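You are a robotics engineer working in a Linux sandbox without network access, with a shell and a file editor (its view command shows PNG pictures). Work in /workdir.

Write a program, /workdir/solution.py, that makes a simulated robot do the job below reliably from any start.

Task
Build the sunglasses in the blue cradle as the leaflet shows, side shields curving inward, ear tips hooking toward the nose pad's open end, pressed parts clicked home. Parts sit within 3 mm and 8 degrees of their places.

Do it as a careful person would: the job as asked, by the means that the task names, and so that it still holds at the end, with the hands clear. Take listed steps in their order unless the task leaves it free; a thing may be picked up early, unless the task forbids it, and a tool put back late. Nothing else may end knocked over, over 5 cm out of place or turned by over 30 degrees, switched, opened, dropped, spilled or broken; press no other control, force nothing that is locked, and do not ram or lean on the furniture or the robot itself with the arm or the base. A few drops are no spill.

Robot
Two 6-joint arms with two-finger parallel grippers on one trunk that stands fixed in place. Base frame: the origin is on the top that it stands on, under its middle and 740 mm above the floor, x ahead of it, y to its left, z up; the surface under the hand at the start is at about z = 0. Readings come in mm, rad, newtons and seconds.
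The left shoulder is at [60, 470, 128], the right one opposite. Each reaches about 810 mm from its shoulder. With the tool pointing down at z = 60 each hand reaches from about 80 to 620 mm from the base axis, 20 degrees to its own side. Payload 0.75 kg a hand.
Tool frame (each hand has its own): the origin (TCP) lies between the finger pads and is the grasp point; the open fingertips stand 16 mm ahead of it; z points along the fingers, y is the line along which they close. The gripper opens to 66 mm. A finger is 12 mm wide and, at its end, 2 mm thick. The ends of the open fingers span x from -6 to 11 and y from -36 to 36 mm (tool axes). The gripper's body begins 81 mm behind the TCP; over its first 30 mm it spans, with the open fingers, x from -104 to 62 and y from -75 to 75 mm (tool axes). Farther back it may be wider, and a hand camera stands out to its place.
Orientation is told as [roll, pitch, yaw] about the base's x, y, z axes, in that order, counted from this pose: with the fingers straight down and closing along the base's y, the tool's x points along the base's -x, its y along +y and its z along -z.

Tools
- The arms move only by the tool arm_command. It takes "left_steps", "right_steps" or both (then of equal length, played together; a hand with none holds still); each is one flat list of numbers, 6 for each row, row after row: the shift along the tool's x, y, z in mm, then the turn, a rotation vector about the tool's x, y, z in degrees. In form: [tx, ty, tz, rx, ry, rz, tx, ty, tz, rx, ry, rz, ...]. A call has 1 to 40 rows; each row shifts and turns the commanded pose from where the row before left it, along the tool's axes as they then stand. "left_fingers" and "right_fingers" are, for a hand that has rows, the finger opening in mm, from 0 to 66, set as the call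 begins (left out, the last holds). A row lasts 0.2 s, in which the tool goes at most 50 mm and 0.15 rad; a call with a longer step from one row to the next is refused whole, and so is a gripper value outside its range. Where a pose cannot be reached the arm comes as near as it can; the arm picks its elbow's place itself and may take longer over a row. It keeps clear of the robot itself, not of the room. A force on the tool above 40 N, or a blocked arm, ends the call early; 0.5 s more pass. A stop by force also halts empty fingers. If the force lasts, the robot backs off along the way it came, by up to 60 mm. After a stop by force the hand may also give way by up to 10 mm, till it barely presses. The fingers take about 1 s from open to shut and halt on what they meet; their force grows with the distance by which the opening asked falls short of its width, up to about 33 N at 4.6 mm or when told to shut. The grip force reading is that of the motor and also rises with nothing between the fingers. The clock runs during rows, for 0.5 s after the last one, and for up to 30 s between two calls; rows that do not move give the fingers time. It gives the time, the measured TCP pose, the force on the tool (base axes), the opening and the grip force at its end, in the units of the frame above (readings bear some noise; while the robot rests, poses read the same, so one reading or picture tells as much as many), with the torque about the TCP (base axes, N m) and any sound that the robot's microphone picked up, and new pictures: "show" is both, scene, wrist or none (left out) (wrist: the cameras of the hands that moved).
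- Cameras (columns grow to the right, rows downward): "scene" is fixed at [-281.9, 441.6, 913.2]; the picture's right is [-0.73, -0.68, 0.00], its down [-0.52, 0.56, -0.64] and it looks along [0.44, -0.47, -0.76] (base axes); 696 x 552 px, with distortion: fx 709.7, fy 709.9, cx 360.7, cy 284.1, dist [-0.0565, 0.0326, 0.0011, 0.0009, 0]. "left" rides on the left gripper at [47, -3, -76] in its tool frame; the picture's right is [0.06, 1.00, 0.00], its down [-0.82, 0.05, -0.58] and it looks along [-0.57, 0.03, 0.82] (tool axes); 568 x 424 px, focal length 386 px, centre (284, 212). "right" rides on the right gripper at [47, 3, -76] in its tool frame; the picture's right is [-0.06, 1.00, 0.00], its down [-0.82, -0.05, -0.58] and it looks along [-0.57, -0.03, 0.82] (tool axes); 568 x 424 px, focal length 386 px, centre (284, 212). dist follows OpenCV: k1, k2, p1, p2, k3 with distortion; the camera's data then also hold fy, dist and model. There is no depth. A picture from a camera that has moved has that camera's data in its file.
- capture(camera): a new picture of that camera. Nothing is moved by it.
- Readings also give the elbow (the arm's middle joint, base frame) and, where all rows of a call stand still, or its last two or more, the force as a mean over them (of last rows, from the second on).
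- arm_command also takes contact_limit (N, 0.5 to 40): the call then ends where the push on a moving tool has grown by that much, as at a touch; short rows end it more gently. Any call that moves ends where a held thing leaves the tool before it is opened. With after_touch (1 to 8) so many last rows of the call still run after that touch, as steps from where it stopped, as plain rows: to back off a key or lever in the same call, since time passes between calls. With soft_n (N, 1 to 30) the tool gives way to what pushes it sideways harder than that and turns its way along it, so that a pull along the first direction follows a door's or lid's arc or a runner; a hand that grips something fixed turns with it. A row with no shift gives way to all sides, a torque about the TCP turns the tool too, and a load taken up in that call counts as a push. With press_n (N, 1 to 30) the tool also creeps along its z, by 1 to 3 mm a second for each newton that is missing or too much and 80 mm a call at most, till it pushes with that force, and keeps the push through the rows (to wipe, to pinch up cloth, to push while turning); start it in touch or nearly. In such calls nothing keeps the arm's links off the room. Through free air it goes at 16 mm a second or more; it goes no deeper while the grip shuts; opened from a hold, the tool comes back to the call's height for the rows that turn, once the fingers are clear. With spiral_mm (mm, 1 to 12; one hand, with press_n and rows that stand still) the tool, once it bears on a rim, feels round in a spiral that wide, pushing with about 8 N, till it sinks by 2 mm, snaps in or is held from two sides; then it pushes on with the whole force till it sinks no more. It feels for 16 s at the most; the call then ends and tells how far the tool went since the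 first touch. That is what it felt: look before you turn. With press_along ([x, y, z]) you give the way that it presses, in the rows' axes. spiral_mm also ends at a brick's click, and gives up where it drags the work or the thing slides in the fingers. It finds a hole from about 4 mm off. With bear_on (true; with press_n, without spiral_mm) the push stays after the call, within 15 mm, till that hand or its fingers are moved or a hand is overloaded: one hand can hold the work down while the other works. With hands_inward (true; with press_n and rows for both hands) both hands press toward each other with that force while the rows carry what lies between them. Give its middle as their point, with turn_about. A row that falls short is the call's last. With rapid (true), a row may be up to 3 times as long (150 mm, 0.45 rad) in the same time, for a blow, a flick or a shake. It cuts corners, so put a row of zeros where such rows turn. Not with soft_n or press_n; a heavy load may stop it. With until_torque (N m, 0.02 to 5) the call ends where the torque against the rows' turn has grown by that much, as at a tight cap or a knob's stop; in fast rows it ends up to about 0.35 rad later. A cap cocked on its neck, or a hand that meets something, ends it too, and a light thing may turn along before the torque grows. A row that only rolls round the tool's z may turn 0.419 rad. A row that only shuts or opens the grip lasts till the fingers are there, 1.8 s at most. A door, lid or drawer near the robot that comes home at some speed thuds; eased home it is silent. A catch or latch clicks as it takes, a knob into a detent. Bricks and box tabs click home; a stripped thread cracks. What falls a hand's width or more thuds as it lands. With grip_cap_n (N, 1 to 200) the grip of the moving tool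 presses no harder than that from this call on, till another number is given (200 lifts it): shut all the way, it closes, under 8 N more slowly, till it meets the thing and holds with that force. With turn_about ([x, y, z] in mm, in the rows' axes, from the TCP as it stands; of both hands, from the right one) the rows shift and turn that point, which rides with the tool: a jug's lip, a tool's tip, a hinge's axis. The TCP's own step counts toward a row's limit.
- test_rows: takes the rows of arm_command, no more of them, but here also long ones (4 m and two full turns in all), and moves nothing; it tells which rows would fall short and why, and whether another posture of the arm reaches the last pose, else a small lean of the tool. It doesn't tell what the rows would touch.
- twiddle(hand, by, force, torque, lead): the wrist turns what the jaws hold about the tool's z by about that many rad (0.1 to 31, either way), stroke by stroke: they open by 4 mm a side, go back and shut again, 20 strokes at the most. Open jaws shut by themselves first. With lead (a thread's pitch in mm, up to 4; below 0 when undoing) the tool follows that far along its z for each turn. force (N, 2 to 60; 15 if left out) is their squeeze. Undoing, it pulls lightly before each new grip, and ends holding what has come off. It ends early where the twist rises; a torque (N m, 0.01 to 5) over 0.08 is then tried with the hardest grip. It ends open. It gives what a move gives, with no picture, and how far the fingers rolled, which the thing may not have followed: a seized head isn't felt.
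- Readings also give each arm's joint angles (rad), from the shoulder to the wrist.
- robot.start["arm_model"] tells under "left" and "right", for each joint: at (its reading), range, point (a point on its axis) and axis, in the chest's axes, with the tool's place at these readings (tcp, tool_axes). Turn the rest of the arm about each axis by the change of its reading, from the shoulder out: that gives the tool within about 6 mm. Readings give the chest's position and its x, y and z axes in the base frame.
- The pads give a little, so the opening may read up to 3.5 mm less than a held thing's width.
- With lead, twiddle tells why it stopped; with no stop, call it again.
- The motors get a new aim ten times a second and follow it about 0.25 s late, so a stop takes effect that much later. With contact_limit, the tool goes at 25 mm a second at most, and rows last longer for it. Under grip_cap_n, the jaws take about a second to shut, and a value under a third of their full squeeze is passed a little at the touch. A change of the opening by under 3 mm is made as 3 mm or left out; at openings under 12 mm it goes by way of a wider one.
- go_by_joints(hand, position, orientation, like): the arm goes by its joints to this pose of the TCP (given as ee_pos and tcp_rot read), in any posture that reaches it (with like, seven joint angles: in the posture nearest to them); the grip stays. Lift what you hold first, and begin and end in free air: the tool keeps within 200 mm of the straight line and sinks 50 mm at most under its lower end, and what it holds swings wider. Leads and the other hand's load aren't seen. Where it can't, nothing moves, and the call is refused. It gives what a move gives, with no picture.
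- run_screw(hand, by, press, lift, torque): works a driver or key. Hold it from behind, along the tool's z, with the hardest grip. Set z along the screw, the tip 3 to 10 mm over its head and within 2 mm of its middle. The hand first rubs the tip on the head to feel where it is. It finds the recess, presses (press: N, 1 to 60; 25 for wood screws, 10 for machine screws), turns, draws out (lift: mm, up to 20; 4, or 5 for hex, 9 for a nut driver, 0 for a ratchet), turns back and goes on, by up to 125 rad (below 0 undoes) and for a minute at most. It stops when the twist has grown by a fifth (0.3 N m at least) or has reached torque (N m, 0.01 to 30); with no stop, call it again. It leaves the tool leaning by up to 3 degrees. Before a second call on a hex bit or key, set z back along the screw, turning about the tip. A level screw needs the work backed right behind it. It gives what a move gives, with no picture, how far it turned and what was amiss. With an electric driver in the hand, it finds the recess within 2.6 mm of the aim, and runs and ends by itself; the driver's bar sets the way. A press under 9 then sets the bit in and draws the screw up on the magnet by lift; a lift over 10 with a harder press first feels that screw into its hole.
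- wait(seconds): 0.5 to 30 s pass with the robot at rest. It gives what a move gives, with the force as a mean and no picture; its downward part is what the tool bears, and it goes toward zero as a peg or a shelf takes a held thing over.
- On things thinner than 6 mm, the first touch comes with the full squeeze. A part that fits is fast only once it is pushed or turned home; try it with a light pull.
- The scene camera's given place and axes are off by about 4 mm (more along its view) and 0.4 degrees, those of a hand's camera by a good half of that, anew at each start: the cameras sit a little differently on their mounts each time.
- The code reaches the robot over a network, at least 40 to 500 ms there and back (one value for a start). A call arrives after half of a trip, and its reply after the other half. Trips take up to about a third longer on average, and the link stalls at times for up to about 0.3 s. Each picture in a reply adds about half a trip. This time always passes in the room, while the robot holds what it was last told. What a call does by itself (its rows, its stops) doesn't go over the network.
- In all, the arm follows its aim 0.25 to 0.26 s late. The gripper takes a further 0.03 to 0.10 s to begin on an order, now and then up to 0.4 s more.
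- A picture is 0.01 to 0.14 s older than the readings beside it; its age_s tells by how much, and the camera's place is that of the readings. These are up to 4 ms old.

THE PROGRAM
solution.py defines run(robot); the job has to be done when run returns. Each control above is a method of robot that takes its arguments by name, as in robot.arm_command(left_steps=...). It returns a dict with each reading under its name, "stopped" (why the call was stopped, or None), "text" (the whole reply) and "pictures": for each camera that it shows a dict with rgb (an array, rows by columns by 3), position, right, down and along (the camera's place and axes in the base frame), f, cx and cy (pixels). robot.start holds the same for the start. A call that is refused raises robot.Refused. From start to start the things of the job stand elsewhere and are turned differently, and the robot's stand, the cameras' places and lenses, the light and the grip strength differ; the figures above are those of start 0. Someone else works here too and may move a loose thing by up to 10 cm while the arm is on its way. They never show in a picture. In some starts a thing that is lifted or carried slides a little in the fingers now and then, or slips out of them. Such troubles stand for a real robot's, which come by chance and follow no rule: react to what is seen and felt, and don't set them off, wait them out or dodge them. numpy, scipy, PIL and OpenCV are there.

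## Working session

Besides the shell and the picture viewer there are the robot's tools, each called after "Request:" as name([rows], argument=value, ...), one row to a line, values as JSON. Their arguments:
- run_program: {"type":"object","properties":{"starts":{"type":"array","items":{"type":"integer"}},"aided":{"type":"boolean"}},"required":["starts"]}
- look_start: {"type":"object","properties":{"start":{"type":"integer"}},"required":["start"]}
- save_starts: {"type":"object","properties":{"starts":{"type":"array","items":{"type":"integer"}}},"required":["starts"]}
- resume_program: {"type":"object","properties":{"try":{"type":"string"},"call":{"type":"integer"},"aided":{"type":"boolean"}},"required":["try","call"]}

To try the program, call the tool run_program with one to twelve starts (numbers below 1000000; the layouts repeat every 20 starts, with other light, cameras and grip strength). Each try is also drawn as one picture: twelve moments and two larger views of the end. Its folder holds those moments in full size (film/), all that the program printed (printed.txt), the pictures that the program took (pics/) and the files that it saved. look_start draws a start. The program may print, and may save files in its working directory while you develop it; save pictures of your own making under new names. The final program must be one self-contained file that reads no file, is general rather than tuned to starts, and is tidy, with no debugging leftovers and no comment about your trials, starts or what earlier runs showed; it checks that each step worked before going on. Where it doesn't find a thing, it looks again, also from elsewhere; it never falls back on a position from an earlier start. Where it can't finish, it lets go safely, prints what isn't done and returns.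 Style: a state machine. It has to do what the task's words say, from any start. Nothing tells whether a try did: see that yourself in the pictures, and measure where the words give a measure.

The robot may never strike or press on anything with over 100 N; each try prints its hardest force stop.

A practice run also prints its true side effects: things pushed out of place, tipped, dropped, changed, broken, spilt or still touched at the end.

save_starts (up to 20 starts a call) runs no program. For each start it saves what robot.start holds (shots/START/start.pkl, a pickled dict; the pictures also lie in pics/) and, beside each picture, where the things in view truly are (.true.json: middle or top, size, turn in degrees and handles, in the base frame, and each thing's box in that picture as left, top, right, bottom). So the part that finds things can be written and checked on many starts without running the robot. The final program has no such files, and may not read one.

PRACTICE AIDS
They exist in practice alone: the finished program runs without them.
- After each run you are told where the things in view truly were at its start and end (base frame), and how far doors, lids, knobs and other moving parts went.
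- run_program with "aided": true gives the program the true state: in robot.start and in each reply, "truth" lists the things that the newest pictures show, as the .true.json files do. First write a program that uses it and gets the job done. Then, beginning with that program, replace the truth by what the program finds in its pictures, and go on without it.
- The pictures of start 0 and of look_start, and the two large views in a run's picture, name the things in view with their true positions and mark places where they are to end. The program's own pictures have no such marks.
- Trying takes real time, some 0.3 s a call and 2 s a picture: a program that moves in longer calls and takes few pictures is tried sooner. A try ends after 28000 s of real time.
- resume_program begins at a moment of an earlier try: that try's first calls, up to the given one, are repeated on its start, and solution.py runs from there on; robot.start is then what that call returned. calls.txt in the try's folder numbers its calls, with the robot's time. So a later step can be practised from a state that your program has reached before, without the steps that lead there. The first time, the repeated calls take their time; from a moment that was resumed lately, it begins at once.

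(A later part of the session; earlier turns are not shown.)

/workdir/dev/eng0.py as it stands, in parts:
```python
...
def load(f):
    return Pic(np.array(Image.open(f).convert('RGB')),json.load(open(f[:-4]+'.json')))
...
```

```bash
cd /workdir; cat src/d_arm.py dev/exp_base.py dev/e1.py dev/e2.py
```

```text
# ---------------------------------------------------------------- arms

class Trouble(Exception):
    """A step did not work; the state machine tries it again."""


class Arm:
    """One arm: its readings, the pose last commanded, and moves to true poses."""

    def __init__(self, robot, name, calibration):
        self.robot, self.name, self.calibration = robot, name, calibration
        self.side = 1 if name == 'left' else -1
        self.take(robot.start)
        self.aim = self.reading

    def take(self, reply):
        roll, pitch, yaw = reply[self.name + '_tcp_rot']
        rotation = turn(yaw * Z) @ turn(pitch * Y) @ turn(roll * X) @ TOOL_DOWN
        self.reading = pose(rotation, reply[self.name + '_ee_pos'])
        self.gap = reply[self.name + '_finger_gap']
        self.force = np.array(reply[self.name + '_force'], float)
        self.reply = reply

    @property
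    def tool(self):
        return self.calibration.tool(self.side, self.reading)

    def reading_at(self, tool):
        return forward(self.side, self.calibration.joints(self.side, tool))

    def send(self, aims, opening=None, **options):
        """Plays one row for each commanded pose; tells whether all were played."""
        for first in range(0, len(aims), 40):
            rows, aim = [], self.aim
            for target in aims[first:first + 40]:
                rows += list(to_twist(inverse(aim) @ target) / [1, 1, 1, DEG, DEG, DEG])
                aim = target
            options[self.name + '_steps'] = [round(float(value), 4) for value in rows]
            if opening is not None:
                options[self.name + '_fingers'] = float(opening)
            try:
                self.take(self.robot.arm_command(**options))
            except self.robot.Refused as refusal:
                raise Trouble(f'a move was refused: {refusal}') from refusal
            if self.reply['stopped'] or 'as far as the arm can' in self.reply['text']:
                self.aim = self.reading
                return False
            self.aim = aim
        return True

    def line(self, aim, stride=25.0):
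        """Commanded poses along a straight line."""
        move = to_twist(inverse(self.aim) @ aim)
        count = int(max(size(move[:3]) / stride, size(move[3:]) / 0.12)) + 1
        return [blend(self.aim, aim, (k + 1) / count) for k in range(count)]

    def corrected(self, tool, point=FINGERTIP, gain=1.0):
        """The commanded pose that takes out what is missing to a true pose, at a point of the tool."""
        target = self.reading_at(tool)
        missing = turn_vector(target[:3, :3] @ self.reading[:3, :3].T)
        missing *= 0.7 if size(missing) < 1.5 * DEG else 1.0
        return (shift(gain * (apply(target, point) - apply(self.reading, point)))
                @ turned_about(apply(self.aim, point), missing) @ self.aim)

    def error(self, tool, point=FINGERTIP):
        return apply(tool, point) - apply(self.tool, point)

    def slide(self, tool, point=FINGERTIP, stride=12.0, **options):
        """One straight move toward a true pose."""
        return self.send(self.line(self.corrected(tool, point), stride), **options)

    def settle(self, tool, point=FINGERTIP, across=0.5, height=0.7, tries=8):
        """Moves until a point of the tool is at its true place within the tolerances."""
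        for _ in range(tries):
            error = self.error(tool, point)
            if size(error[:2]) < across and abs(error[2]) < height:
                return True
            if not self.send(self.line(self.corrected(tool, point, 0.85), 8.0)):
                return False
        return False

    def grip(self, opening, **options):
        self.send([self.aim] * (2 + int(abs(self.gap - opening) / 14)), opening, **options)

    def picture(self):
        """A picture from this hand's camera, with the readings that belong to it."""
        if self.name not in (self.reply.get('pictures') or {}):
            self.send([self.aim], show='wrist')
        return Picture(self.reply['pictures'].pop(self.name), self.side, self.reading, self.gap)


import pickle, time
np.set_printoptions(precision=2,suppress=True,linewidth=200)
def overlay(pic,scene,name,ks=None):
    im=cv2.resize(np.ascontiguousarray(pic.rgb),None,fx=2,fy=2,interpolation=cv2.INTER_CUBIC)
    for k in (ks if ks is not None else range(len(scene))):
        e=pic.edges(scene,k)
        for p,o in zip(pic.project(apply(scene[k][1],e.points)),e.outline):
            cv2.circle(im,tuple(int(v) for v in ((p+.5)*2-.5)*16),12,(255,0,255) if o else (0,255,0),-1,cv2.LINE_AA,4)
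    cv2.imwrite(name+'.jpg',im[::-1,::-1,::-1],[1,92])
def viewpose(target,dist,yaw,pitch):
    R=tool_rotation(yaw*DEG,pitch*DEG); return pose(R,np.array(target)-R@(MOUNTS[1][:3,3]*[1,0,1]+MOUNTS[1][:3,2]*[1,0,1]*dist))
def tipat(p,yaw=0,pitch=0): return pose(tool_rotation(yaw*DEG,pitch*DEG),p)@shift(-FINGERTIP)
class Lab:
    def __init__(s,robot):
        s.robot=robot; s.cal=Calibration(); s.arms={h:Arm(robot,h,s.cal) for h in('left','right')}; s.n=0; s.things={}; s.held={}; s.pics=[]
    def occl(s,tool,board): return [(sh,board@M) for sh,M in s.things.values()]+[(sh,tool@M) for sh,M in s.held.values()]
    def jgo(s,a,*tools,**kw):
        q=backward(a.side,a.aim); aims=[]
        for t in tools:
            q1=s.cal.joints(a.side,t); d=to_twist(inverse(forward(a.side,q))@forward(a.side,q1))
            n=int(max(size(d[:3])/25,np.abs(q1-q).max()/.09,size(d[3:])/.1))+1
            aims+=[forward(a.side,q+(q1-q)*(k+1)/n) for k in range(n)]; q=q1
        ok=a.send(aims+[aims[-1]],**kw); s.say(a,'jgo')
    def say(s,a,tag):
        t=a.reply['text']; extra=[l for l in t.split('\n') if not l.startswith(('left','right','chest','time_s'))]
        print(f"{tag:12s} t={a.reply['time_s']} tip {apply(inverse(s.cal.frame())@a.tool,FINGERTIP)} lag {a.aim[:3,3]-a.reading[:3,3]} F {a.force} gap {a.gap} gf {a.reply[a.name+'_grasp_force']}",a.reply['stopped'] or '',extra or '')
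    def truth(s,a,key):
        a.send([a.aim],show='wrist')
        for t in a.reply.get('truth',[]):
            if key in t['name']: print('   truth',t)
    def look(s,a,tag='',search=0):
        pic=a.picture(); ok=s.cal.see_board(pic,s.occl,search); s.n+=1; pic.name=f'o{s.n:03d}_{tag}'
        print('look',pic.name,ok,round(pic.share,2),'play',s.cal.state[s.cal.PLAY[a.side]]*[1,1,1,57,57,57],'board',s.cal.board()[:2,3],'frame',s.cal.state[42:44])
        s.pics.append((pic,s.cal.board(),s.cal.frame(),dict(s.things),dict(s.held),s.cal.state.copy())); s.draw(pic); return pic
    def statics(s,pic): return [(BOARD,s.cal.board()),(FRAME,s.cal.frame()),*fingers_at(pic.tool,pic.gap),(TABLE,np.eye(4))]
    def draw(s,pic): overlay(pic,seen_from(pic.camera,s.statics(pic)+s.occl(pic.tool,s.cal.board())),pic.name)
    def fit(s,pic,key,spread,search=12):
        held=key in s.held; D=s.held if held else s.things; sh,M=D.pop(key); par=pic.tool if held else s.cal.board()
        v=View(pic,pic.camera,s.statics(pic)+s.occl(pic.tool,s.cal.board()))
        axes=inverse(M)@shift(FINGERTIP) if held else np.eye(4)
        N=refine(sh,par@M,stiffness(spread,axes),[v],search=search); D[key]=(sh,inverse(par)@N); s.draw(pic)
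        d=to_twist(inverse(axes)@inverse(M)@D[key][1]@axes)
        print('  fit',key,'change',d*[1,1,1,57,57,57],'in frame',to_twist(inverse(s.cal.frame())@N)*[1,1,1,57,57,57],agreement(sh,N,[v])); return D[key][1]
    def begin(s,hands=('right',)):
        first=True
        for h in hands:
            a=s.arms[h]; s.jgo(a,viewpose([185,90*a.side,0],350,0,35),show='wrist'); pic=a.picture(); print('fingers',s.cal.see_fingers(pic))
            if first: s.cal.origin=board_guesses(pic,pic.reading@MOUNTS[a.side])[0]
            print(s.cal.see_board(pic,s.occl,50),pic.share); first=False
            s.jgo(a,viewpose(apply(s.cal.board(),[0,50*a.side,20]),230,0,10),show='wrist'); s.look(a,'cal',20)
            if len(hands)>1: s.jgo(a,tipat([260,400*a.side,220]))
    def save(s): pickle.dump([({k:v for k,v in vars(p).items() if k!='smooth'},b,f,{k:v[1] for k,v in t.items()},{k:v[1] for k,v in h.items()},x) for p,b,f,t,h,x in s.pics],open('pics.pkl','wb'))
def run(robot):
    L=Lab(robot); L.begin(); a=L.arms['right']; cal=L.cal
    lens=lens_shape(); L.things['lens']=(lens,shift(-75,-130,21))
    B=cal.board
    g=lambda z:B()@L.things['lens'][1]@tipat([0,0,z])
    L.jgo(a,g(40),opening=54,show='wrist'); pic=L.look(a,'lens'); L.fit(pic,'lens',[2,2,.2,.01,.01,.01])
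    a.slide(g(12)); L.say(a,'slide'); a.settle(g(10),height=3); L.say(a,'hover'); pic=L.look(a,'lens'); L.fit(pic,'lens',[2,2,.2,.01,.01,.01])
    print(a.settle(g(0.8))); L.say(a,'down')
    a.grip(0); L.say(a,'shut')
    L.held['lens']=(lens,inverse(a.tool)@B()@L.things.pop('lens')[1]); print(L.held['lens'][1])
    pic=L.look(a,'shut'); L.fit(pic,'lens',[1,.5,1,.02,.05,.01])
    a.slide(shift(0,0,35)@a.tool); L.say(a,'lift'); pic=L.look(a,'lift'); L.fit(pic,'lens',[1,.5,1,.02,.05,.01])
    def t(z):
        M=L.held['lens'][1]; c=apply(M,[0,0,0]); return cal.frame()@pose(tool_rotation(0),[0,-34,z])@shift(-c)
    L.jgo(a,t(50)); a.slide(t(32)); L.say(a,'over'); pic=L.look(a,'over'); L.fit(pic,'lens',[.5,.3,.5,.02,.05,.01])
    a.settle(t(26),across=.4); L.say(a,'near'); pic=L.look(a,'near'); L.fit(pic,'lens',[.5,.3,.5,.02,.05,.01])
    a.settle(t(25),across=.4); L.say(a,'near')
    for k in range(8):
        e=a.error(t(20)); a.send([shift(.7*e[0],.7*e[1],-1.2)@a.aim]); L.say(a,'step')
    pic=L.look(a,'in'); L.fit(pic,'lens',[.5,.3,.5,.02,.05,.01])
    a.grip(50); L.say(a,'open')
    L.things['lens']=(lens,inverse(B())@pic.tool@L.held.pop('lens')[1])
    a.slide(shift(0,0,30)@a.tool); pic=L.look(a,'left'); L.fit(pic,'lens',[1,1,1,.05,.05,.01]); L.truth(a,'lens')
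    a.grip(0); a.settle(cal.frame()@tipat([0,-34,29]),across=1,height=1.5); L.say(a,'topress')
    for k in range(16):
        a.send(a.line(shift(0,0,-4)@a.aim,2)); L.say(a,'press')
        if 'click' in a.reply['text']: break
    a.slide(shift(0,0,45)@a.tool,opening=66); a.settle(cal.frame()@tipat([0,-34,50]),across=3,height=5); pic=L.look(a,'done'); L.fit(pic,'lens',[1,1,1,.05,.05,.01]); L.truth(a,'lens')
    L.save()
def run(robot):
    L=Lab(robot); a=L.arms['right']
    L.jgo(a,tipat([170,-40,150])); L.jgo(a,tipat([170,-40,110]))
    q0=backward(a.side,a.aim); D=[]
    def put(tag,qs,**kw):
        a.send([forward(a.side,q0+np.array(q)*1e-3) for q in qs],**kw); D.append((tag,a.reply['time_s'],np.array(qs[-1],float),(backward(a.side,a.reading)-q0)*1e3,a.force,(np.delete(a.reply['right_joint angles'],2)*[1,1,1,1,1,1]-q0)*1e3))
    one=np.ones(6); c=0
    for s,n in((0,3),(2,20),(-2,30),(2,20),(-5,10),(5,10),(-1,25)):
        for k in range(n): c+=s; put(f'ramp{s}',[one*c])
    for amp in(20,12):
      for tgt in(0,3,1,6,-4,-3,10,9):
        seq=[tgt+amp*(-1)**k*(1-k/8) for k in range(9)]
        put(f'dith{amp}',[one*v for v in seq])
    for d in(25,-25):
      for tgt in(0,3,1,6,-4,-3,10,9):
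        put(f'from{d}',[one*(tgt+d)]*2+[one*(tgt+d*f) for f in(.6,.3,.1,0)])
    pickle.dump(D,open('d.pkl','wb'))
```

View /workdir/start0/pics/000_scene.png

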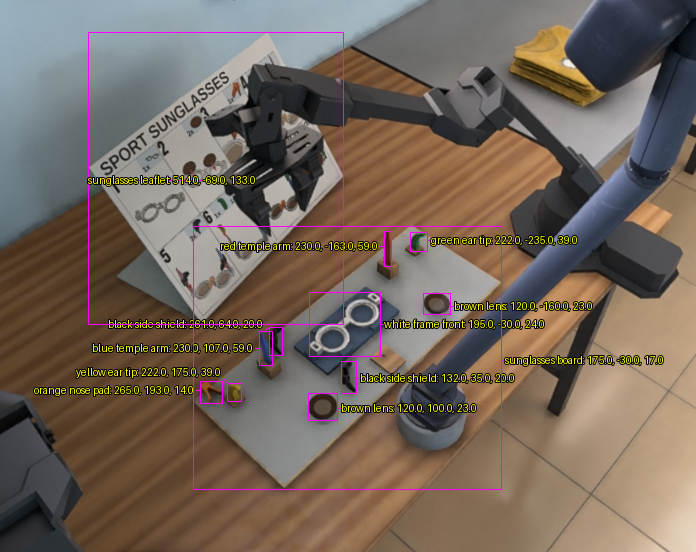

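```bash
cd /workdir; ls runs/008_start0 runs/009_start0 | head -80; cat runs/008_start0/printed.txt | cut -c1-220; cat shots/0/pics/000_scene.true.json | head -c 3500; ls pics
```

```text
runs/008_start0:
calls.txt
film
film.png
o001_cal.jpg
o002_lens.jpg
o003_lens.jpg
o004_shut.jpg
o005_lift.jpg
o006_over.jpg
o007_near.jpg
o008_in.jpg
o009_left.jpg
o010_done.jpg
pics
pics.pkl
printed.txt
solution.py

runs/009_start0:
calls.txt
d.pkl
film
film.png
pics
printed.txt
solution.py
jgo          t=2.9 tip [166.84 -89.95 246.16] lag [ 0.82 -0.2   3.11] F [ 9.7 14.7  6.7] gap 65.9 gf 0.1  
fingers True
True 0.9630350194552529
jgo          t=5.8 tip [-67.51 -51.03 127.11] lag [-2.61  1.4   2.83] F [ 3.8 13.1  1.7] gap 65.9 gf 0.0  
look o001_cal True 0.86 play [ 0.08 -0.11 -0.01  0.05 -0.15  0.05] board [188.16 -26.24] frame [0.05 0.07]
jgo          t=8.3 tip [ -74.16 -130.25   58.54] lag [-0.9   0.11  2.44] F [ 2.5 10.7 -0.2] gap 53.8 gf 0.1  
look o002_lens True 0.86 play [ 0.15 -0.08  0.12 -0.14 -0.3   0.05] board [188.78 -26.45] frame [0.03 0.09]
  fit lens change [-0.06  0.09 -0.9   0.16  1.65 -0.02] in frame [ -75.12 -129.98   20.08    0.16    1.65   -0.03] (np.float64(1.0), 76)
slide        t=10.0 tip [ -75.37 -128.49   39.96] lag [-0.15 -1.31 -5.64] F [0.4 1.2 4. ] gap 53.8 gf 0.0  
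hover        t=18.0 tip [ -75.54 -128.45   29.8 ] lag [0.12 0.26 0.8 ] F [ 1.5  6.2 -2.4] gap 53.8 gf 0.1  
look o003_lens True 0.86 play [-0.13  0.02  0.42 -0.1  -0.4   0.01] board [188.78 -26.17] frame [0.03 0.09]
  fit lens change [ 0.03 -0.09 -0.37  0.08 -0.08 -0.01] in frame [ -75.12 -130.06   19.7     0.24    1.57   -0.05] (np.float64(1.0), 76)
False
down         t=26.9 tip [ -75.9  -130.52   20.36] lag [ 0.35  0.63 -0.5 ] F [-1.6 -4.3 -1.1] gap 53.8 gf 0.0  
shut         t=28.9 tip [ -75.49 -130.15   20.73] lag [-0.05  0.23 -0.9 ] F [ 0.4 -3.6  0.5] gap 40.6 gf 33.2  
[[-1.    0.    0.    3.  ]
 [ 0.    1.   -0.    0.09]
 [-0.   -0.   -1.   16.72]
 [ 0.    0.    0.    1.  ]]
look o004_shut True 0.88 play [-0.11 -0.    0.54 -0.12 -0.42  0.01] board [188.94 -26.07] frame [0.03 0.09]
  fit lens change [-0.53 -0.11  0.03  0.03 -0.89  0.04] in frame [ -74.53 -130.12   19.49    0.24    0.67   -0.08] (np.float64(0.9545454545454546), 66)
lift         t=31.4 tip [ -75.79 -132.48   49.8 ] lag [0.19 2.33 4.9 ] F [-0.6  2.  -7.4] gap 40.6 gf 32.8  
look o005_lift True 0.83 play [ 0.05 -0.15  0.44 -0.09 -0.43  0.04] board [189.22 -26.26] frame [0.02 0.1 ]
  fit lens change [-0.05 -0.01  0.16 -0.05 -0.41 -0.  ] in frame [ -75.09 -132.57   49.04   -0.35    0.45    0.27] (np.float64(0.9545454545454546), 66)
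jgo          t=34.8 tip [ -1.82 -34.11  51.34] lag [ 0.92  0.17 -0.19] F [ -3.7 -11.   -0.8] gap 40.6 gf 32.8  
over         t=36.0 tip [  0.67 -30.95  38.09] lag [-0.67 -2.77 -5.16] F [ 0.1 -0.1  4.4] gap 40.6 gf 32.8  
look o006_over True 0.83 play [-0.37 -0.11  0.09  0.07 -0.2   0.07] board [188.4  -26.31] frame [0.07 0.09]
  fit lens change [ 0.07  0.03 -0.19  0.02  0.43 -0.  ] in frame [  2.81 -31.72  37.26   0.48  -1.13  -0.07] (np.float64(0.9393939393939394), 66)
near         t=45.2 tip [ -1.42 -33.24  25.67] lag [-0.42  2.32  7.03] F [ 0.7  5.2 -3.5] gap 40.6 gf 32.8  
look o007_near True 0.91 play [-0.36 -0.25 -0.2   0.13 -0.07  0.04] board [187.32 -26.22] frame [0.09 0.03]
  fit lens change [-0.   -0.03  0.04 -0.07  0.13  0.03] in frame [ -0.3  -33.31  25.16   0.28  -0.62   0.04] (np.float64(0.9393939393939394), 66)
near         t=54.2 tip [ -0.77 -32.74  27.54] lag [-1.11  1.17  1.03] F [0.8 4.4 0.3] gap 40.6 gf 32.9  
step         t=55.1 tip [ -0.59 -32.21  27.53] lag [-1.3  -0.2  -0.17] F [1.7 5.7 0.1] gap 40.6 gf 33.3  
step         t=56.1 tip [ -0.59 -31.87  26.95] lag [-1.51 -1.75 -0.77] F [ 0.7  4.1 -0.7] gap 40.6 gf 32.1  
step         t=57.0 tip [ -1.12 -33.62  25.05] lag [-1.21 -1.53 -0.07] F [2.6 9.  0.5] gap 40.6 gf 33.2  
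step         t=58.1 tip [ -1.01 -33.52  24.95] lag [-1.18 -1.88 -1.17] F [2.1 5.2 0. ] gap 40.6 gf 33.8  
step         t=59.0 tip [ -1.36 -33.82  24.43] lag [-0.71 -1.9  -1.87] F [ 3.9 11.3  3.8] gap 40.6 gf 33.2  
step         t=60.0 tip [ -1.35 -33.81  24.44] lag [-0.4  -2.   -3.07] F [2.5 9.7 6. ] gap 40.6 gf 32.7  
step         t=61.0 tip [ -1.45 -33.77  24.56] lag [-0.   -2.11 -4.37] F [1.7 9.2 7. ] gap 40.6 gf 32.8  
step         t=61.9 tip [ -1.38 -33.73  24.54] lag [ 0.37 -2.25 -5.57] F [2.  6.6 9. ] gap 40.6 gf 33.0  
look o008_in True 0.91 play [-0.59 -0.21 -0.09  0.12 -0.13  0.04] board [187.24 -26.13] frame [0.12 0.02]
  fit lens change [-0.   -0.01  0.01  0.15 -0.04 -0.02] in frame [ -0.06 -33.64  23.34   1.16  -1.33  -0.13] (np.float64(0.9696969696969697), 66)
open         t=64.6 tip [ -0.83 -32.22  25.02] lag [ 0.27 -3.65 -6.17] F [1.3 6.2 4.7] gap 49.9 gf 0.0  
look o009_left True 0.92 play [-0.45 -0.16 -0.04  0.   -0.07  0.03] board [187.15 -28.27] frame [ 0.28 -0.2 ]
  fit lens change [-1.57 -0.69 -1.29 -2.46 -8.74  0.04] in frame [ -1.58 -34.1   21.99  -1.28 -10.07   0.09] (np.float64(0.746031746031746), 63)
   truth {'name': 'brown lens', 'centre': [120.0, 98.0, 23.0], 'size': [42.0, 42.0, 4.0], 'yaw': -90.0, 'tilt': 0, 'foot_top_z': [21.0, 25.0]}
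   truth {'name': 'brown lens', 'centre': [195.0, -66.0, 24.0], 'size': [42.0, 42.0, 4.0], 'yaw': -92.0, 'tilt': 0, 'foot_top_z': [22.0, 26.0]}
topress      t=77.1 tip [  0.3  -34.12  29.43] lag [-1.77  1.45 -2.9 ] F [-2.6 -9.9 -1.4] gap 0.0 gf 25.8  
press        t=78.4 tip [  0.13 -33.23  26.48] lag [-1.57  0.55 -3.9 ] F [-2.1 -2.4  2.4] gap 0.0 gf 25.7  
press        t=79.5 tip [  0.56 -31.05  25.63] lag [-1.87 -1.45 -7.  ] F [ 0.8  3.5 10.3] gap 0.0 gf 25.5  
press        t=80.7 tip [  0.43 -30.4   26.02] lag [ -1.67  -2.05 -11.4 ] F [-0.7  0.1 16. ] gap 0.0 gf 25.4  
press        t=82.0 tip [  0.35 -30.16  25.93] lag [ -1.57  -2.25 -15.3 ] F [-2.6 -3.6 22.4] gap 0.0 gf 25.4  
press        t=83.4 tip [  0.37 -30.48  24.54] lag [ -1.57  -1.95 -17.9 ] F [ -2.6 -10.8  26.9] gap 0.0 gf 25.7  ['heard: snap']
press        t=84.8 tip [  0.55 -30.33  24.53] lag [ -1.67  -2.05 -21.9 ] F [-2.9 -7.9 35.6] gap 0.0 gf 26.4  
press        t=86.2 tip [  0.65 -30.22  24.73] lag [0. 0. 0.] F [-0.7  0.5  1.3] gap 0.0 gf 0.1 stopped in row 3 (right hand): the force on the tool passed its limit at 47 N (the readings are from after the stop); the co
press        t=87.6 tip [  0.7  -29.57  24.93] lag [ 0.  -0.6 -4.2] F [-2.2 -3.4  6.5] gap 0.4 gf 0.9  ['stops so far: 1, the hardest at 47 N']
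press        t=89.0 tip [  0.62 -29.16  24.84] lag [ 0.1 -1.  -8.1] F [-0.4  0.6 15.5] gap 0.8 gf 2.4  ['stops so far: 1, the hardest at 47 N']
press        t=90.3 tip [  0.7  -29.01  24.83] lag [  0.1  -1.1 -12.1] F [-1.1 -4.2 19.4] gap 1.2 gf 2.9  ['stops so far: 1, the hardest at 47 N']
press        t=91.7 tip [  0.68 -28.63  24.65] lag [  0.2  -1.4 -15.9] F [-1.3 -5.6 24.3] gap 1.6 gf 4.4  ['stops so far: 1, the hardest at 47 N']
press        t=92.8 tip [  0.69 -28.52  24.55] lag [  0.2  -1.5 -19.8] F [-3.4 -9.5 34.4] gap 1.6 gf 4.8  ['stops so far: 1, the hardest at 47 N']
press        t=94.3 tip [  0.8  -28.55  24.74] lag [0. 0. 0.] F [ 0.5 -2.   2.2] gap 1.2 gf 1.4 stopped in row 2 (right hand): the force on the tool passed its limit at 46 N (the readings are from after the stop); the co
press        t=95.4 tip [  0.8  -28.45  24.74] lag [ 0.  -0.1 -4. ] F [-1.  -0.5  7.2] gap 1.6 gf 1.3  ['stops so far: 2, the hardest at 47 N']
press        t=96.8 tip [  0.84 -28.13  24.74] lag [-0.  -0.4 -8. ] F [-1.7 -4.2 13.5] gap 2.0 gf 2.9  ['stops so far: 2, the hardest at 47 N']
press        t=97.9 tip [  0.95 -27.85  24.54] lag [ -0.   -0.6 -11.8] F [-2.2 -2.9 19.5] gap 2.3 gf 4.8  ['stops so far: 2, the hardest at 47 N']
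look o010_done True 0.87 play [-0.42 -0.28  0.05 -0.07  0.02  0.18] board [186.54 -27.92] frame [ 0.14 -0.19]
  fit lens change [ 1.11  0.18 -2.99  1.3   8.12  0.01] in frame [  0.06 -33.99  19.23   0.01  -1.95  -0.07] (np.float64(1.0), 58)
   truth {'name': 'brown lens', 'centre': [120.0, 98.0, 23.0], 'size': [42.0, 42.0, 4.0], 'yaw': -90.0, 'tilt': 0, 'foot_top_z': [21.0, 25.0]}
   truth {'name': 'brown lens', 'centre': [195.0, -66.0, 23.0], 'size': [42.0, 42.0, 4.0], 'yaw': -92.0, 'tilt': 0, 'foot_top_z': [21.0, 25.0]}
{"time_s": 0.0, "things": [{"name": "black side shield", "centre": [132.0, 35.0, 20.0], "size": [18.0, 49.0, 22.0], "yaw": 50.0, "tilt": 0, "foot_top_z": [9.0, 31.0], "box": [341, 361, 356, 393]}, {"name": "black side shield", "centre": [261.0, 64.0, 20.0], "size": [18.0, 49.0, 22.0], "yaw": 47.0, "tilt": 0, "foot_top_z": [9.0, 31.0], "box": [269, 327, 282, 355]}, {"name": "brown lens", "centre": [120.0, 100.0, 23.0], "size": [42.0, 42.0, 4.0], "yaw": -90.0, "tilt": 0, "foot_top_z": [21.0, 25.0], "box": [308, 393, 337, 420]}, {"name": "red temple arm", "centre": [230.0, -163.0, 59.0], "size": [5.0, 12.0, 101.0], "yaw": -90.0, "tilt": 2, "foot_top_z": [9.0, 110.0], "box": [384, 231, 391, 266]}, {"name": "yellow ear tip", "centre": [222.0, 175.0, 39.0], "size": [9.0, 30.0, 48.0], "yaw": -90.0, "tilt": 0, "foot_top_z": [15.0, 63.0], "box": [227, 383, 241, 401]}, {"name": "brown lens", "centre": [120.0, -160.0, 23.0], "size": [42.0, 42.0, 4.0], "yaw": -90.0, "tilt": 0, "foot_top_z": [21.0, 25.0], "box": [423, 293, 450, 314]}, {"name": "blue temple arm", "centre": [230.0, 107.0, 59.0], "size": [5.0, 12.0, 101.0], "yaw": -90.0, "tilt": 2, "foot_top_z": [9.0, 110.0], "box": [259, 331, 272, 365]}, {"name": "green ear tip", "centre": [222.0, -235.0, 39.0], "size":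 [9.0, 30.0, 48.0], "yaw": -90.0, "tilt": 0, "foot_top_z": [15.0, 63.0], "box": [410, 232, 427, 251]}, {"name": "orange nose pad", "centre": [265.0, 193.0, 14.0], "size": [22.0, 30.0, 11.0], "yaw": -91.0, "tilt": 2, "foot_top_z": [8.0, 20.0], "box": [200, 381, 222, 403]}, {"name": "white frame front", "centre": [195.0, -30.0, 24.0], "size": [144.0, 53.0, 13.0], "yaw": -90.0, "tilt": 0, "foot_top_z": [17.0, 30.0], "box": [309, 292, 380, 356]}, {"name": "sunglasses board", "centre": [175.0, -30.0, 17.0], "size": [500.0, 200.0, 33.0], "yaw": -90.0, "tilt": 0, "foot_top_z": [0.0, 33.0], "box": [193, 226, 501, 489]}, {"name": "sunglasses leaflet", "centre": [514.0, -69.0, 133.0], "size": [420.0, 193.0, 265.0], "yaw": -79.0, "tilt": 0, "foot_top_z": [0.0, 265.0], "box": [88, 32, 343, 324]}]}
```

```bash
cd /workdir; python3 -c "
import pickle,numpy as np
np.set_printoptions(precision=1,suppress=True,linewidth=200)
D=pickle.load(open('runs/009_start0/d.pkl','rb'))
for d in D[:120]: print(f'{d[0]:8s} {d[1]:6.1f} {d[2][0]:5.0f}',' '.join(f'{v:6.1f}' for v in d[3]),'|',' '.join(f'{v:6.1f}' for v in d[3]-d[2]),'|',d[4])
"; head -c 1500 runs/009_start0/calls.txt
```

```text
ramp0       5.6     0    3.6  -12.4   -4.7   -5.8    3.2    2.8 |    3.6  -12.4   -4.7   -5.8    3.2    2.8 | [-0.3  0.2  4.6]
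ramp0       6.6     0    3.6  -11.9   -4.8   -6.1    3.8    2.9 |    3.6  -11.9   -4.8   -6.1    3.8    2.9 | [0.9 0.7 4.5]
ramp0       7.6     0    3.8  -11.1   -5.3   -6.1    3.5    3.0 |    3.8  -11.1   -5.3   -6.1    3.5    3.0 | [-1.   0.9  3.8]
ramp2       8.6     2    2.9   -7.8   -2.8   -3.1    2.6    1.6 |    0.9   -9.8   -4.8   -5.1    0.6   -0.4 | [-0.6 -1.7  2.9]
ramp2       9.5     4    2.8   -8.0    5.9   -3.4   -0.9    1.6 |   -1.2  -12.0    1.9   -7.4   -4.9   -2.4 | [0.2 3.2 4.3]
ramp2      10.5     6    2.7   -7.6    8.4    2.2   -1.3    2.2 |   -3.3  -13.6    2.4   -3.8   -7.3   -3.8 | [-1.1 -1.6  2.1]
ramp2      11.4     8    6.2   -5.8    8.8    2.0    1.6    5.7 |   -1.8  -13.8    0.8   -6.0   -6.4   -2.3 | [-1.2  0.   2.2]
ramp2      12.4    10    9.6   -4.2    9.9    2.7    4.3    9.0 |   -0.4  -14.2   -0.1   -7.3   -5.7   -1.0 | [ 0.1 -0.9  2.7]
ramp2      13.3    12   13.8   -3.7   16.7    1.5    1.8   13.4 |    1.8  -15.7    4.7  -10.5  -10.2    1.4 | [-0.5 -0.8  2. ]
ramp2      14.3    14   16.5   -0.7   14.6    2.6    5.3   15.9 |    2.5  -14.7    0.6  -11.4   -8.7    1.9 | [-0.1 -0.9  1.8]
ramp2      15.3    16   16.7   -0.7   17.7   12.3    5.5   13.7 |    0.7  -16.7    1.7   -3.7  -10.5   -2.3 | [-0.5  1.   2.4]
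ramp2      16.2    18   16.6    2.8   21.5   12.2    7.4   19.4 |   -1.4  -15.2    3.5   -5.8  -10.6    1.4 | [ 0.  -2.9  2.3]
ramp2      17.2    20   17.5    6.2   23.3   12.7    9.3   23.1 |   -2.5  -13.8    3.3   -7.3  -10.7    3.1 | [ 0.5 -1.1  2.3]
ramp2      18.2    22   22.4    7.8   25.9   12.2    8.1   28.1 |    0.4  -14.2    3.9   -9.8  -13.9    6.1 | [0.5 0.4 1.9]
ramp2      19.1    24   23.1   14.7   25.1   13.7   17.7   28.1 |   -0.9   -9.3    1.1  -10.3   -6.3    4.1 | [-2.1 -5.  -0.8]
ramp2      20.1    26   25.5   14.8   27.5   18.6   17.3   29.2 |   -0.5  -11.2    1.5   -7.4   -8.7    3.2 | [0.3 2.3 3.4]
ramp2      21.1    28   29.1   17.0   28.1   18.2   17.4   32.9 |    1.1  -11.0    0.1   -9.8  -10.6    4.9 | [-0.1 -1.   4. ]
ramp2      22.2    30   30.6   24.1   29.6   21.0   24.6   34.2 |    0.6   -5.9   -0.4   -9.0   -5.4    4.2 | [ 0.5 -2.1  1.4]
ramp2      23.2    32   31.9   24.0   29.9   23.8   26.0   34.8 |   -0.1   -8.0   -2.1   -8.2   -6.0    2.8 | [-0.1 -5.3  0.4]
ramp2      24.1    34   35.2   24.0   35.1   24.9   26.1   36.5 |    1.2  -10.0    1.1   -9.1   -7.9    2.5 | [1.1 1.8 3.2]
ramp2      25.1    36   35.8   25.6   39.4   28.8   27.1   37.7 |   -0.2  -10.4    3.4   -7.2   -8.9    1.7 | [0.9 2.  3.4]
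ramp2      26.1    38   38.0   29.3   38.8   28.9   33.2   38.7 |   -0.0   -8.7    0.8   -9.1   -4.8    0.7 | [-1.3 -4.6  0.3]
ramp2      27.0    40   39.3   28.1   40.7   32.4   32.1   41.0 |   -0.7  -11.9    0.7   -7.6   -7.9    1.0 | [0.2 0.  3.3]
ramp-2     28.0    38   39.5   27.9   41.7   32.5   31.3   41.1 |    1.5  -10.1    3.7   -5.5   -6.7    3.1 | [0.3 3.  2.2]
ramp-2     28.9    36   39.0   27.8   42.1   32.4   30.9   40.7 |    3.0   -8.2    6.1   -3.6   -5.1    4.7 | [0.2 2.8 1. ]
ramp-2     29.9    34   37.1   28.0   42.6   31.2   30.1   39.1 |    3.1   -6.0    8.6   -2.8   -3.9    5.1 | [ -2.7 -10.6  -2.3]
ramp-2     31.0    32   36.6   28.4   41.2   24.6   31.9   38.5 |    4.6   -3.6    9.2   -7.4   -0.1    6.5 | [-2.  -5.1 -1.3]
ramp-2     32.0    30   35.3   28.5   40.0   25.1   29.9   37.1 |    5.3   -1.5   10.0   -4.9   -0.1    7.1 | [-1.3 -2.4 -0.9]
ramp-2     33.0    28   33.1   29.2   39.7   21.7   24.9   35.0 |    5.1    1.2   11.7   -6.3   -3.1    7.0 | [ 0.3  2.3 -0.2]
ramp-2     33.9    26   30.6   28.9   32.7   20.2   24.8   34.2 |    4.6    2.9    6.7   -5.8   -1.2    8.2 | [-2.  -5.5 -2.6]
ramp-2     34.9    24   30.1   29.2   31.0   17.7   22.6   33.4 |    6.1    5.2    7.0   -6.3   -1.4    9.4 | [ 1.   5.6 -1. ]
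ramp-2     35.9    22   26.1   28.3   30.5   17.9   22.1   29.5 |    4.1    6.3    8.5   -4.1    0.1    7.5 | [-0.8 -3.4 -4.5]
ramp-2     36.8    20   21.8   27.7   30.8   15.3   17.9   23.9 |    1.8    7.7   10.8   -4.7   -2.1    3.9 | [ 0.4  2.6 -3.4]
ramp-2     37.8    18   20.0   27.5   30.3   14.3   17.4   20.4 |    2.0    9.5   12.3   -3.7   -0.6    2.4 | [ 1.7  4.2 -2.7]
ramp-2     38.7    16   19.5   28.0   28.2   14.9   12.1   19.8 |    3.5   12.0   12.2   -1.1   -3.9    3.8 | [ 0.6  6.8 -2.8]
ramp-2     39.7    14   18.4   27.2   26.0    8.4   10.5   17.6 |    4.4   13.2   12.0   -5.6   -3.5    3.6 | [ 0.6  3.1 -5.8]
ramp-2     40.7    12   16.5   24.2   25.6    7.8    7.6   16.0 |    4.5   12.2   13.6   -4.2   -4.4    4.0 | [ 0.5  3.2 -5.4]
ramp-2     41.7    10   14.7   21.0   23.7    7.4    5.5   14.4 |    4.7   11.0   13.7   -2.6   -4.5    4.4 | [ 0.3  5.6 -4.1]
ramp-2     42.7     8   12.4   21.3   18.6    8.1    7.3   13.0 |    4.4   13.3   10.6    0.1   -0.7    5.0 | [ 0.3  2.  -6.7]
ramp-2     43.6     6   12.0   17.1   18.6    0.5    3.5   13.7 |    6.0   11.1   12.6   -5.5   -2.5    7.7 | [ 0.6  6.6 -4. ]
ramp-2     44.6     4    9.0   16.2   15.9    2.2    4.6   10.3 |    5.0   12.2   11.9   -1.8    0.6    6.3 | [ 0.6  5.5 -4.6]
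ramp-2     45.5     2    5.8   15.2   11.6    1.8    2.5    7.3 |    3.8   13.2    9.6   -0.2    0.5    5.3 | [ 0.9  2.  -5.4]
ramp-2     46.5     0    0.7   14.5   10.0    2.2    2.9    2.1 |    0.7   14.5   10.0    2.2    2.9    2.1 | [ 1.4  4.3 -5. ]
ramp-2     47.4    -2    0.3    9.0   12.0   -2.9   -6.3    3.0 |    2.3   11.0   14.0   -0.9   -4.3    5.0 | [ 0.1  4.1 -5.1]
ramp-2     48.4    -4   -1.1    9.9   -1.0   -8.8   -3.9    0.9 |    2.9   13.9    3.0   -4.8    0.1    4.9 | [-0.6  0.2 -5.7]
ramp-2     49.4    -6   -3.2    8.2   -0.2   -8.3   -5.0   -3.3 |    2.8   14.2    5.8   -2.3    1.0    2.7 | [ 0.6  4.9 -4.1]
ramp-2     50.3    -8   -3.0    8.2   -4.3   -8.9   -6.2   -3.0 |    5.0   16.2    3.7   -0.9    1.8    5.0 | [ 0.5  2.3 -5.7]
ramp-2     51.3   -10   -2.8    5.2   -3.1  -15.3   -8.2   -3.2 |    7.2   15.2    6.9   -5.3    1.8    6.8 | [ 1.5  4.6 -5.9]
ramp-2     52.3   -12   -4.6    2.8   -4.4  -14.4  -11.5   -5.4 |    7.4   14.8    7.6   -2.4    0.5    6.6 | [ 2.3  7.1 -2.6]
ramp-2     53.2   -14   -9.9   -0.5   -5.0  -14.5  -11.0  -10.7 |    4.1   13.5    9.0   -0.5    3.0    3.3 | [ 1.6  2.9 -4.9]
ramp-2     54.2   -16   -9.8   -5.3   -5.4  -17.6  -20.9  -11.1 |    6.2   10.7   10.6   -1.6   -4.9    4.9 | [ 1.5  7.9 -1.1]
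ramp-2     55.1   -18  -12.4   -6.0   -9.1  -17.4  -20.8  -13.8 |    5.6   12.0    8.9    0.6   -2.8    4.2 | [ 0.2  0.9 -6.9]
ramp-2     56.1   -20  -14.3   -6.6  -13.5  -21.9  -22.3  -12.9 |    5.7   13.4    6.5   -1.9   -2.3    7.1 | [ 0.1  1.4 -4.6]
ramp2      57.1   -18  -15.0   -8.1  -13.1  -21.5  -26.2  -13.8 |    3.0    9.9    4.9   -3.5   -8.2    4.2 | [ 1.9  8.6 -2.7]
ramp2      58.2   -16  -15.1   -7.9  -12.1  -22.2  -24.6  -16.6 |    0.9    8.1    3.9   -6.2   -8.6   -0.6 | [ 4.3 14.7  1.2]
ramp2      59.2   -14  -13.7   -8.1  -10.5  -20.0  -23.1  -12.7 |    0.3    5.9    3.5   -6.0   -9.1    1.3 | [ 4.1 12.7 -0.1]
ramp2      60.2   -12  -12.2   -8.7   -9.4  -18.6  -21.2  -12.4 |   -0.2    3.3    2.6   -6.6   -9.2   -0.4 | [ 2.4  4.  -2.3]
ramp2      61.1   -10  -10.3   -8.9   -9.6  -18.6  -13.5   -9.5 |   -0.3    1.1    0.4   -8.6   -3.5    0.5 | [1.5 2.9 0.2]
ramp2      62.1    -8   -5.6   -9.8   -1.9  -18.6  -17.1   -4.6 |    2.4   -1.8    6.1  -10.6   -9.1    3.4 | [1.8 8.7 3. ]
ramp2      63.0    -6   -5.1   -9.7   -1.0  -11.7  -16.2   -4.7 |    0.9   -3.7    5.0   -5.7  -10.2    1.3 | [2.2 5.6 0.5]
ramp2      64.1    -4   -5.0  -10.1   -0.2  -11.7  -16.7   -4.5 |   -1.0   -6.1    3.8   -7.7  -12.7   -0.5 | [2.  4.4 1.3]
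ramp2      65.0    -2   -4.5  -10.8    4.8   -7.2  -10.4   -5.0 |   -2.5   -8.8    6.8   -5.2   -8.4   -3.0 | [ 1.3  1.2 -0.3]
ramp2      66.0     0   -1.3   -9.3    4.2   -6.7   -9.1   -2.8 |   -1.3   -9.3    4.2   -6.7   -9.1   -2.8 | [1.  4.6 3.4]
ramp2      67.0     2   -0.3   -9.7    7.6   -2.6   -3.7   -1.7 |   -2.3  -11.7    5.6   -4.6   -5.7   -3.7 | [-2.4 -8.6 -1.5]
ramp2      68.1     4    3.0   -9.8   11.7   -3.5   -4.9    3.8 |   -1.0  -13.8    7.7   -7.5   -8.9   -0.2 | [1.3 3.1 4.3]
ramp2      69.1     6    2.0   -9.0   10.9    2.5   -3.3    6.4 |   -4.0  -15.0    4.9   -3.5   -9.3    0.4 | [-0.3 -0.3  2.5]
ramp2      70.1     8    7.8   -6.5   12.6    3.2   -2.2   12.1 |   -0.2  -14.5    4.6   -4.8  -10.2    4.1 | [-0.2 -3.4  1.6]
ramp2      71.0    10   10.2   -1.8   12.0    2.3    1.7   14.7 |    0.2  -11.8    2.0   -7.7   -8.3    4.7 | [-0.2 -3.3  1.6]
ramp2      72.0    12   11.6    0.9   12.8    1.1    3.0   18.3 |   -0.4  -11.1    0.8  -10.9   -9.0    6.3 | [ 0.5 -2.1  0.7]
ramp2      72.9    14   12.5    5.1   12.7    6.3    7.4   15.9 |   -1.5   -8.9   -1.3   -7.7   -6.6    1.9 | [-0.5 -6.2  0. ]
ramp2      73.9    16   12.6    6.1   12.9   11.1    8.3   17.8 |   -3.4   -9.9   -3.1   -4.9   -7.7    1.8 | [-0.2  0.1  3.6]
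ramp2      74.8    18   14.2    6.2   19.8   11.8    7.6   20.1 |   -3.8  -11.8    1.8   -6.2  -10.4    2.1 | [0.7 1.4 3.5]
ramp2      75.8    20   17.8    8.2   21.7   11.2    6.6   23.8 |   -2.2  -11.8    1.7   -8.8  -13.4    3.8 | [-0.2  0.5  3.7]
ramp-5     76.8    15   17.2    9.2   20.8   12.4    9.8   20.9 |    2.2   -5.8    5.8   -2.6   -5.2    5.9 | [-1.7 -4.5 -0.6]
ramp-5     77.7    10   14.8    8.6   18.2    7.9    9.0   17.6 |    4.8   -1.4    8.2   -2.1   -1.0    7.6 | [-2.6 -5.4 -2. ]
ramp-5     78.7     5    8.6    8.0   18.6    3.6    1.1   14.7 |    3.6    3.0   13.6   -1.4   -3.9    9.7 | [ 0.5 -0.5 -2.3]
ramp-5     79.7     0    4.5    8.9   16.9   -3.0   -2.7    3.2 |    4.5    8.9   16.9   -3.0   -2.7    3.2 | [-0.4  1.  -5.1]
ramp-5     80.6    -5   -0.6    8.0    9.4   -7.4  -10.0   -0.8 |    4.4   13.0   14.4   -2.4   -5.0    4.2 | [ 0.8  2.6 -6. ]
ramp-5     81.6   -10   -8.1    1.8    3.4   -9.6   -8.8   -7.8 |    1.9   11.8   13.4    0.4    1.2    2.2 | [ 1.4  3.  -6. ]
ramp-5     82.6   -15  -11.1   -6.0    1.2  -17.1  -21.6   -9.3 |    3.9    9.0   16.2   -2.1   -6.6    5.7 | [ 2.4  6.7 -3.3]
ramp-5     83.5   -20  -19.0   -9.6    0.4  -19.0  -28.3  -17.0 |    1.0   10.4   20.4    1.0   -8.3    3.0 | [ 0.8  4.2 -4.3]
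ramp-5     84.5   -25  -21.1  -12.4   -9.7  -29.6  -29.8  -17.2 |    3.9   12.6   15.3   -4.6   -4.8    7.8 | [ 1.1  5.8 -3.4]
ramp-5     85.5   -30  -28.3  -16.3  -14.0  -31.9  -30.9  -24.3 |    1.7   13.7   16.0   -1.9   -0.9    5.7 | [ 0.2  3.8 -4.6]
ramp5      86.4   -25  -26.4  -18.2  -13.7  -33.2  -32.6  -20.2 |   -1.4    6.8   11.3   -8.2   -7.6    4.8 | [ 1.3  1.2 -4.9]
ramp5      87.4   -20  -20.4  -18.1  -10.9  -30.2  -32.3  -14.7 |   -0.4    1.9    9.1  -10.2  -12.3    5.3 | [ 3.6 11.2  0.5]
ramp5      88.3   -15  -16.7  -18.8  -10.5  -23.0  -20.6  -12.4 |   -1.7   -3.8    4.5   -8.0   -5.6    2.6 | [-0.4 -2.4 -1.6]
ramp5      89.5   -10  -10.9  -19.2  -10.3  -18.3  -18.9   -7.5 |   -0.9   -9.2   -0.3   -8.3   -8.9    2.5 | [-0.6  0.7  0.7]
ramp5      90.4    -5   -5.3  -15.3   -7.8  -15.7  -12.2   -4.2 |   -0.3  -10.3   -2.8  -10.7   -7.2    0.8 | [-1.  -1.9  1.1]
ramp5      91.4     0   -1.9  -11.8   -0.1   -8.2   -4.7   -0.1 |   -1.9  -11.8   -0.1   -8.2   -4.7   -0.1 | [ 0.  -1.7  1.5]
ramp5      92.3     5    6.7   -5.5    2.9   -6.2   -2.0    8.1 |    1.7  -10.5   -2.1  -11.2   -7.0    3.1 | [-0.1  0.6  3.4]
ramp5      93.3    10    9.6   -0.8   13.7    0.9    3.9    9.3 |   -0.4  -10.8    3.7   -9.1   -6.1   -0.7 | [-0.4 -5.3 -0.3]
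ramp5      94.2    15   10.8    1.9   20.0   12.5    3.8   11.6 |   -4.2  -13.1    5.0   -2.5  -11.2   -3.4 | [0.6 1.1 3.1]
ramp5      95.2    20   17.5    6.3   25.9   13.4    2.9   15.9 |   -2.5  -13.7    5.9   -6.6  -17.1   -4.1 | [0.3 0.8 3. ]
ramp-1     96.2    19   16.9    7.4   25.0   14.9    5.1   15.0 |   -2.1  -11.6    6.0   -4.1  -13.9   -4.0 | [0.6 0.6 1.4]
ramp-1     97.1    18   17.2    8.3   26.2   13.7    7.9   15.5 |   -0.8   -9.7    8.2   -4.3  -10.1   -2.5 | [-2.3 -8.9 -1.6]
ramp-1     98.1    17   17.3    9.0   25.4   13.7    8.0   15.6 |    0.3   -8.0    8.4   -3.3   -9.0   -1.4 | [1.3 2.1 2. ]
ramp-1     99.0    16   17.3    9.1   25.6   13.7    7.7   15.6 |    1.3   -6.9    9.6   -2.3   -8.3   -0.4 | [-1.7 -5.3 -0.7]
ramp-1    100.0    15   17.2    9.4   24.8   13.7    8.2   15.5 |    2.2   -5.6    9.8   -1.3   -6.8    0.5 | [-3.  -7.4 -1.5]
ramp-1    100.9    14   17.6   10.7   23.2    9.5    8.6   17.0 |    3.6   -3.3    9.2   -4.5   -5.4    3.0 | [-1.2 -0.3  0. ]
ramp-1    101.9    13   18.1    9.5   24.9    8.0    5.6   17.8 |    5.1   -3.5   11.9   -5.0   -7.4    4.8 | [-0.8 -3.2 -0.1]
ramp-1    102.9    12   14.9    9.9   22.9    7.9    7.2   16.7 |    2.9   -2.1   10.9   -4.1   -4.8    4.7 | [-3.8 -7.  -2.5]
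ramp-1    103.8    11   12.6    9.5   22.6    9.2    2.1   11.2 |    1.6   -1.5   11.6   -1.8   -8.9    0.2 | [ 0.3 -0.1  1.2]
ramp-1    104.8    10   12.2    9.6   22.2    9.2    2.4   10.7 |    2.2   -0.4   12.2   -0.8   -7.6    0.7 | [-1.5 -5.1 -2.3]
ramp-1    105.9     9   11.8    9.6   20.1    6.5    2.8   12.1 |    2.8    0.6   11.1   -2.5   -6.2    3.1 | [-1.1 -6.2 -3.8]
ramp-1    106.8     8   11.5    8.8   20.5    4.7    1.7   12.2 |    3.5    0.8   12.5   -3.3   -6.3    4.2 | [1.6 6.7 0.9]
ramp-1    107.8     7   11.2    9.5   19.1    4.7    2.4    9.9 |    4.2    2.5   12.1   -2.3   -4.6    2.9 | [-0.5 -1.2 -1.6]
ramp-1    108.8     6   11.7    8.1   20.4    2.0   -3.3   11.1 |    5.7    2.1   14.4   -4.0   -9.3    5.1 | [-0.2  3.2  0.1]
ramp-1    109.8     5   10.1    8.5   20.2    2.0   -3.5   11.5 |    5.1    3.5   15.2   -3.0   -8.5    6.5 | [ 1.   3.7 -1.6]
ramp-1    110.7     4    9.0    8.7   19.2    1.9   -2.7   10.4 |    5.0    4.7   15.2   -2.1   -6.7    6.4 | [-0.8 -1.7 -4.4]
ramp-1    111.7     3    9.8    9.1   17.3   -1.3   -0.9   10.1 |    6.8    6.1   14.3   -4.3   -3.9    7.1 | [ 1.3  4.6 -2. ]
ramp-1    112.7     2    9.2    8.1   18.0   -0.8   -2.6    9.4 |    7.2    6.1   16.0   -2.8   -4.6    7.4 | [-0.9 -1.2 -4. ]
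ramp-1    113.7     1    8.8    8.9   14.0   -2.3   -1.8    9.3 |    7.8    7.9   13.0   -3.3   -2.8    8.3 | [-0.9 -0.6 -4.9]
ramp-1    114.7     0    8.9    7.8   14.0   -4.8   -3.3   10.0 |    8.9    7.8   14.0   -4.8   -3.3   10.0 | [-0.9  0.8 -3.1]
ramp-1    115.6    -1    3.8    7.1   11.2   -6.1   -3.3    5.3 |    4.8    8.1   12.2   -5.1   -2.3    6.3 | [ 0.1  3.1 -1.6]
ramp-1    116.8    -2    3.1    6.0    8.7   -6.1   -3.9    2.6 |    5.1    8.0   10.7   -4.1   -1.9    4.6 | [-0.3  2.5 -2.9]
ramp-1    117.7    -3    2.5    6.1    7.9   -6.1   -3.1    1.9 |    5.5    9.1   10.9   -3.1   -0.1    4.9 | [-0.9  0.3 -3.6]
ramp-1    118.7    -4    0.0    6.6    6.7   -7.6   -5.0   -0.2 |    4.0   10.6   10.7   -3.6   -1.0    3.8 | [ 1.1  4.4 -2.2]
ramp-1    119.6    -5   -1.1    4.8    7.1   -7.0  -13.7   -3.5 |    3.9    9.8   12.1   -2.0   -8.7    1.5 | [ 2.3 12.2 -1.7]
dith20    122.2     0    1.3    4.2    2.2   -7.5   -6.2    5.1 |    1.3    4.2    2.2   -7.5   -6.2    5.1 | [1.9 6.3 0.6]
dith20    124.7     3    3.4    3.5   16.7   -1.1   -8.1    8.6 |    0.4    0.5   13.7   -4.1  -11.1    5.6 | [1.3 3.2 0.3]
1 3.3 s arm_command
2 4.7 s arm_command
3 5.6 s arm_command
4 6.6 s arm_command
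5 7.6 s arm_command
6 8.6 s arm_command
7 9.5 s arm_command
8 10.5 s arm_command
9 11.4 s arm_command
10 12.4 s arm_command
11 13.3 s arm_command
12 14.3 s arm_command
13 15.3 s arm_command
14 16.2 s arm_command
15 17.2 s arm_command
16 18.2 s arm_command
17 19.1 s arm_command
18 20.1 s arm_command
19 21.1 s arm_command
20 22.2 s arm_command
21 23.2 s arm_command
22 24.1 s arm_command
23 25.1 s arm_command
24 26.1 s arm_command
25 27.0 s arm_command
26 28.0 s arm_command
27 28.9 s arm_command
28 29.9 s arm_command
29 31.0 s arm_command
30 32.0 s arm_command
31 33.0 s arm_command
32 33.9 s arm_command
33 34.9 s arm_command
34 35.9 s arm_command
35 36.8 s arm_command
36 37.8 s arm_command
37 38.7 s arm_command
38 39.7 s arm_command
39 40.7 s arm_command
40 41.7 s arm_command
41 42.7 s arm_command
42 43.6 s arm_command
43 44.6 s arm_command
44 45.5 s arm_command
45 46.5 s arm_command
46 47.4 s arm_command
47 48.4 s arm_command
48 49.4 s arm_command
49 50.3 s arm_command
50 51.3 s arm_command
51 52.3 s arm_command
52 53.2 s arm_command
53 54.2 s arm_command
54 55.1 s arm_command
55 56.1 s arm_command
56 57.1 s arm_command
57 58.2 s arm_command
58 59.2 s arm_command
59 60.2 s arm_command
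60 61.1 s arm_command
61 62.1 s arm_command
62 63.0 s arm_command
63 64.1 s arm_command
64 65.0 s arm_command
65 66.0 s arm_command
66 67.0 s arm_command
67 68.1 s arm_command
68 69.1 s arm_command
69 70.1 s arm_comman
```

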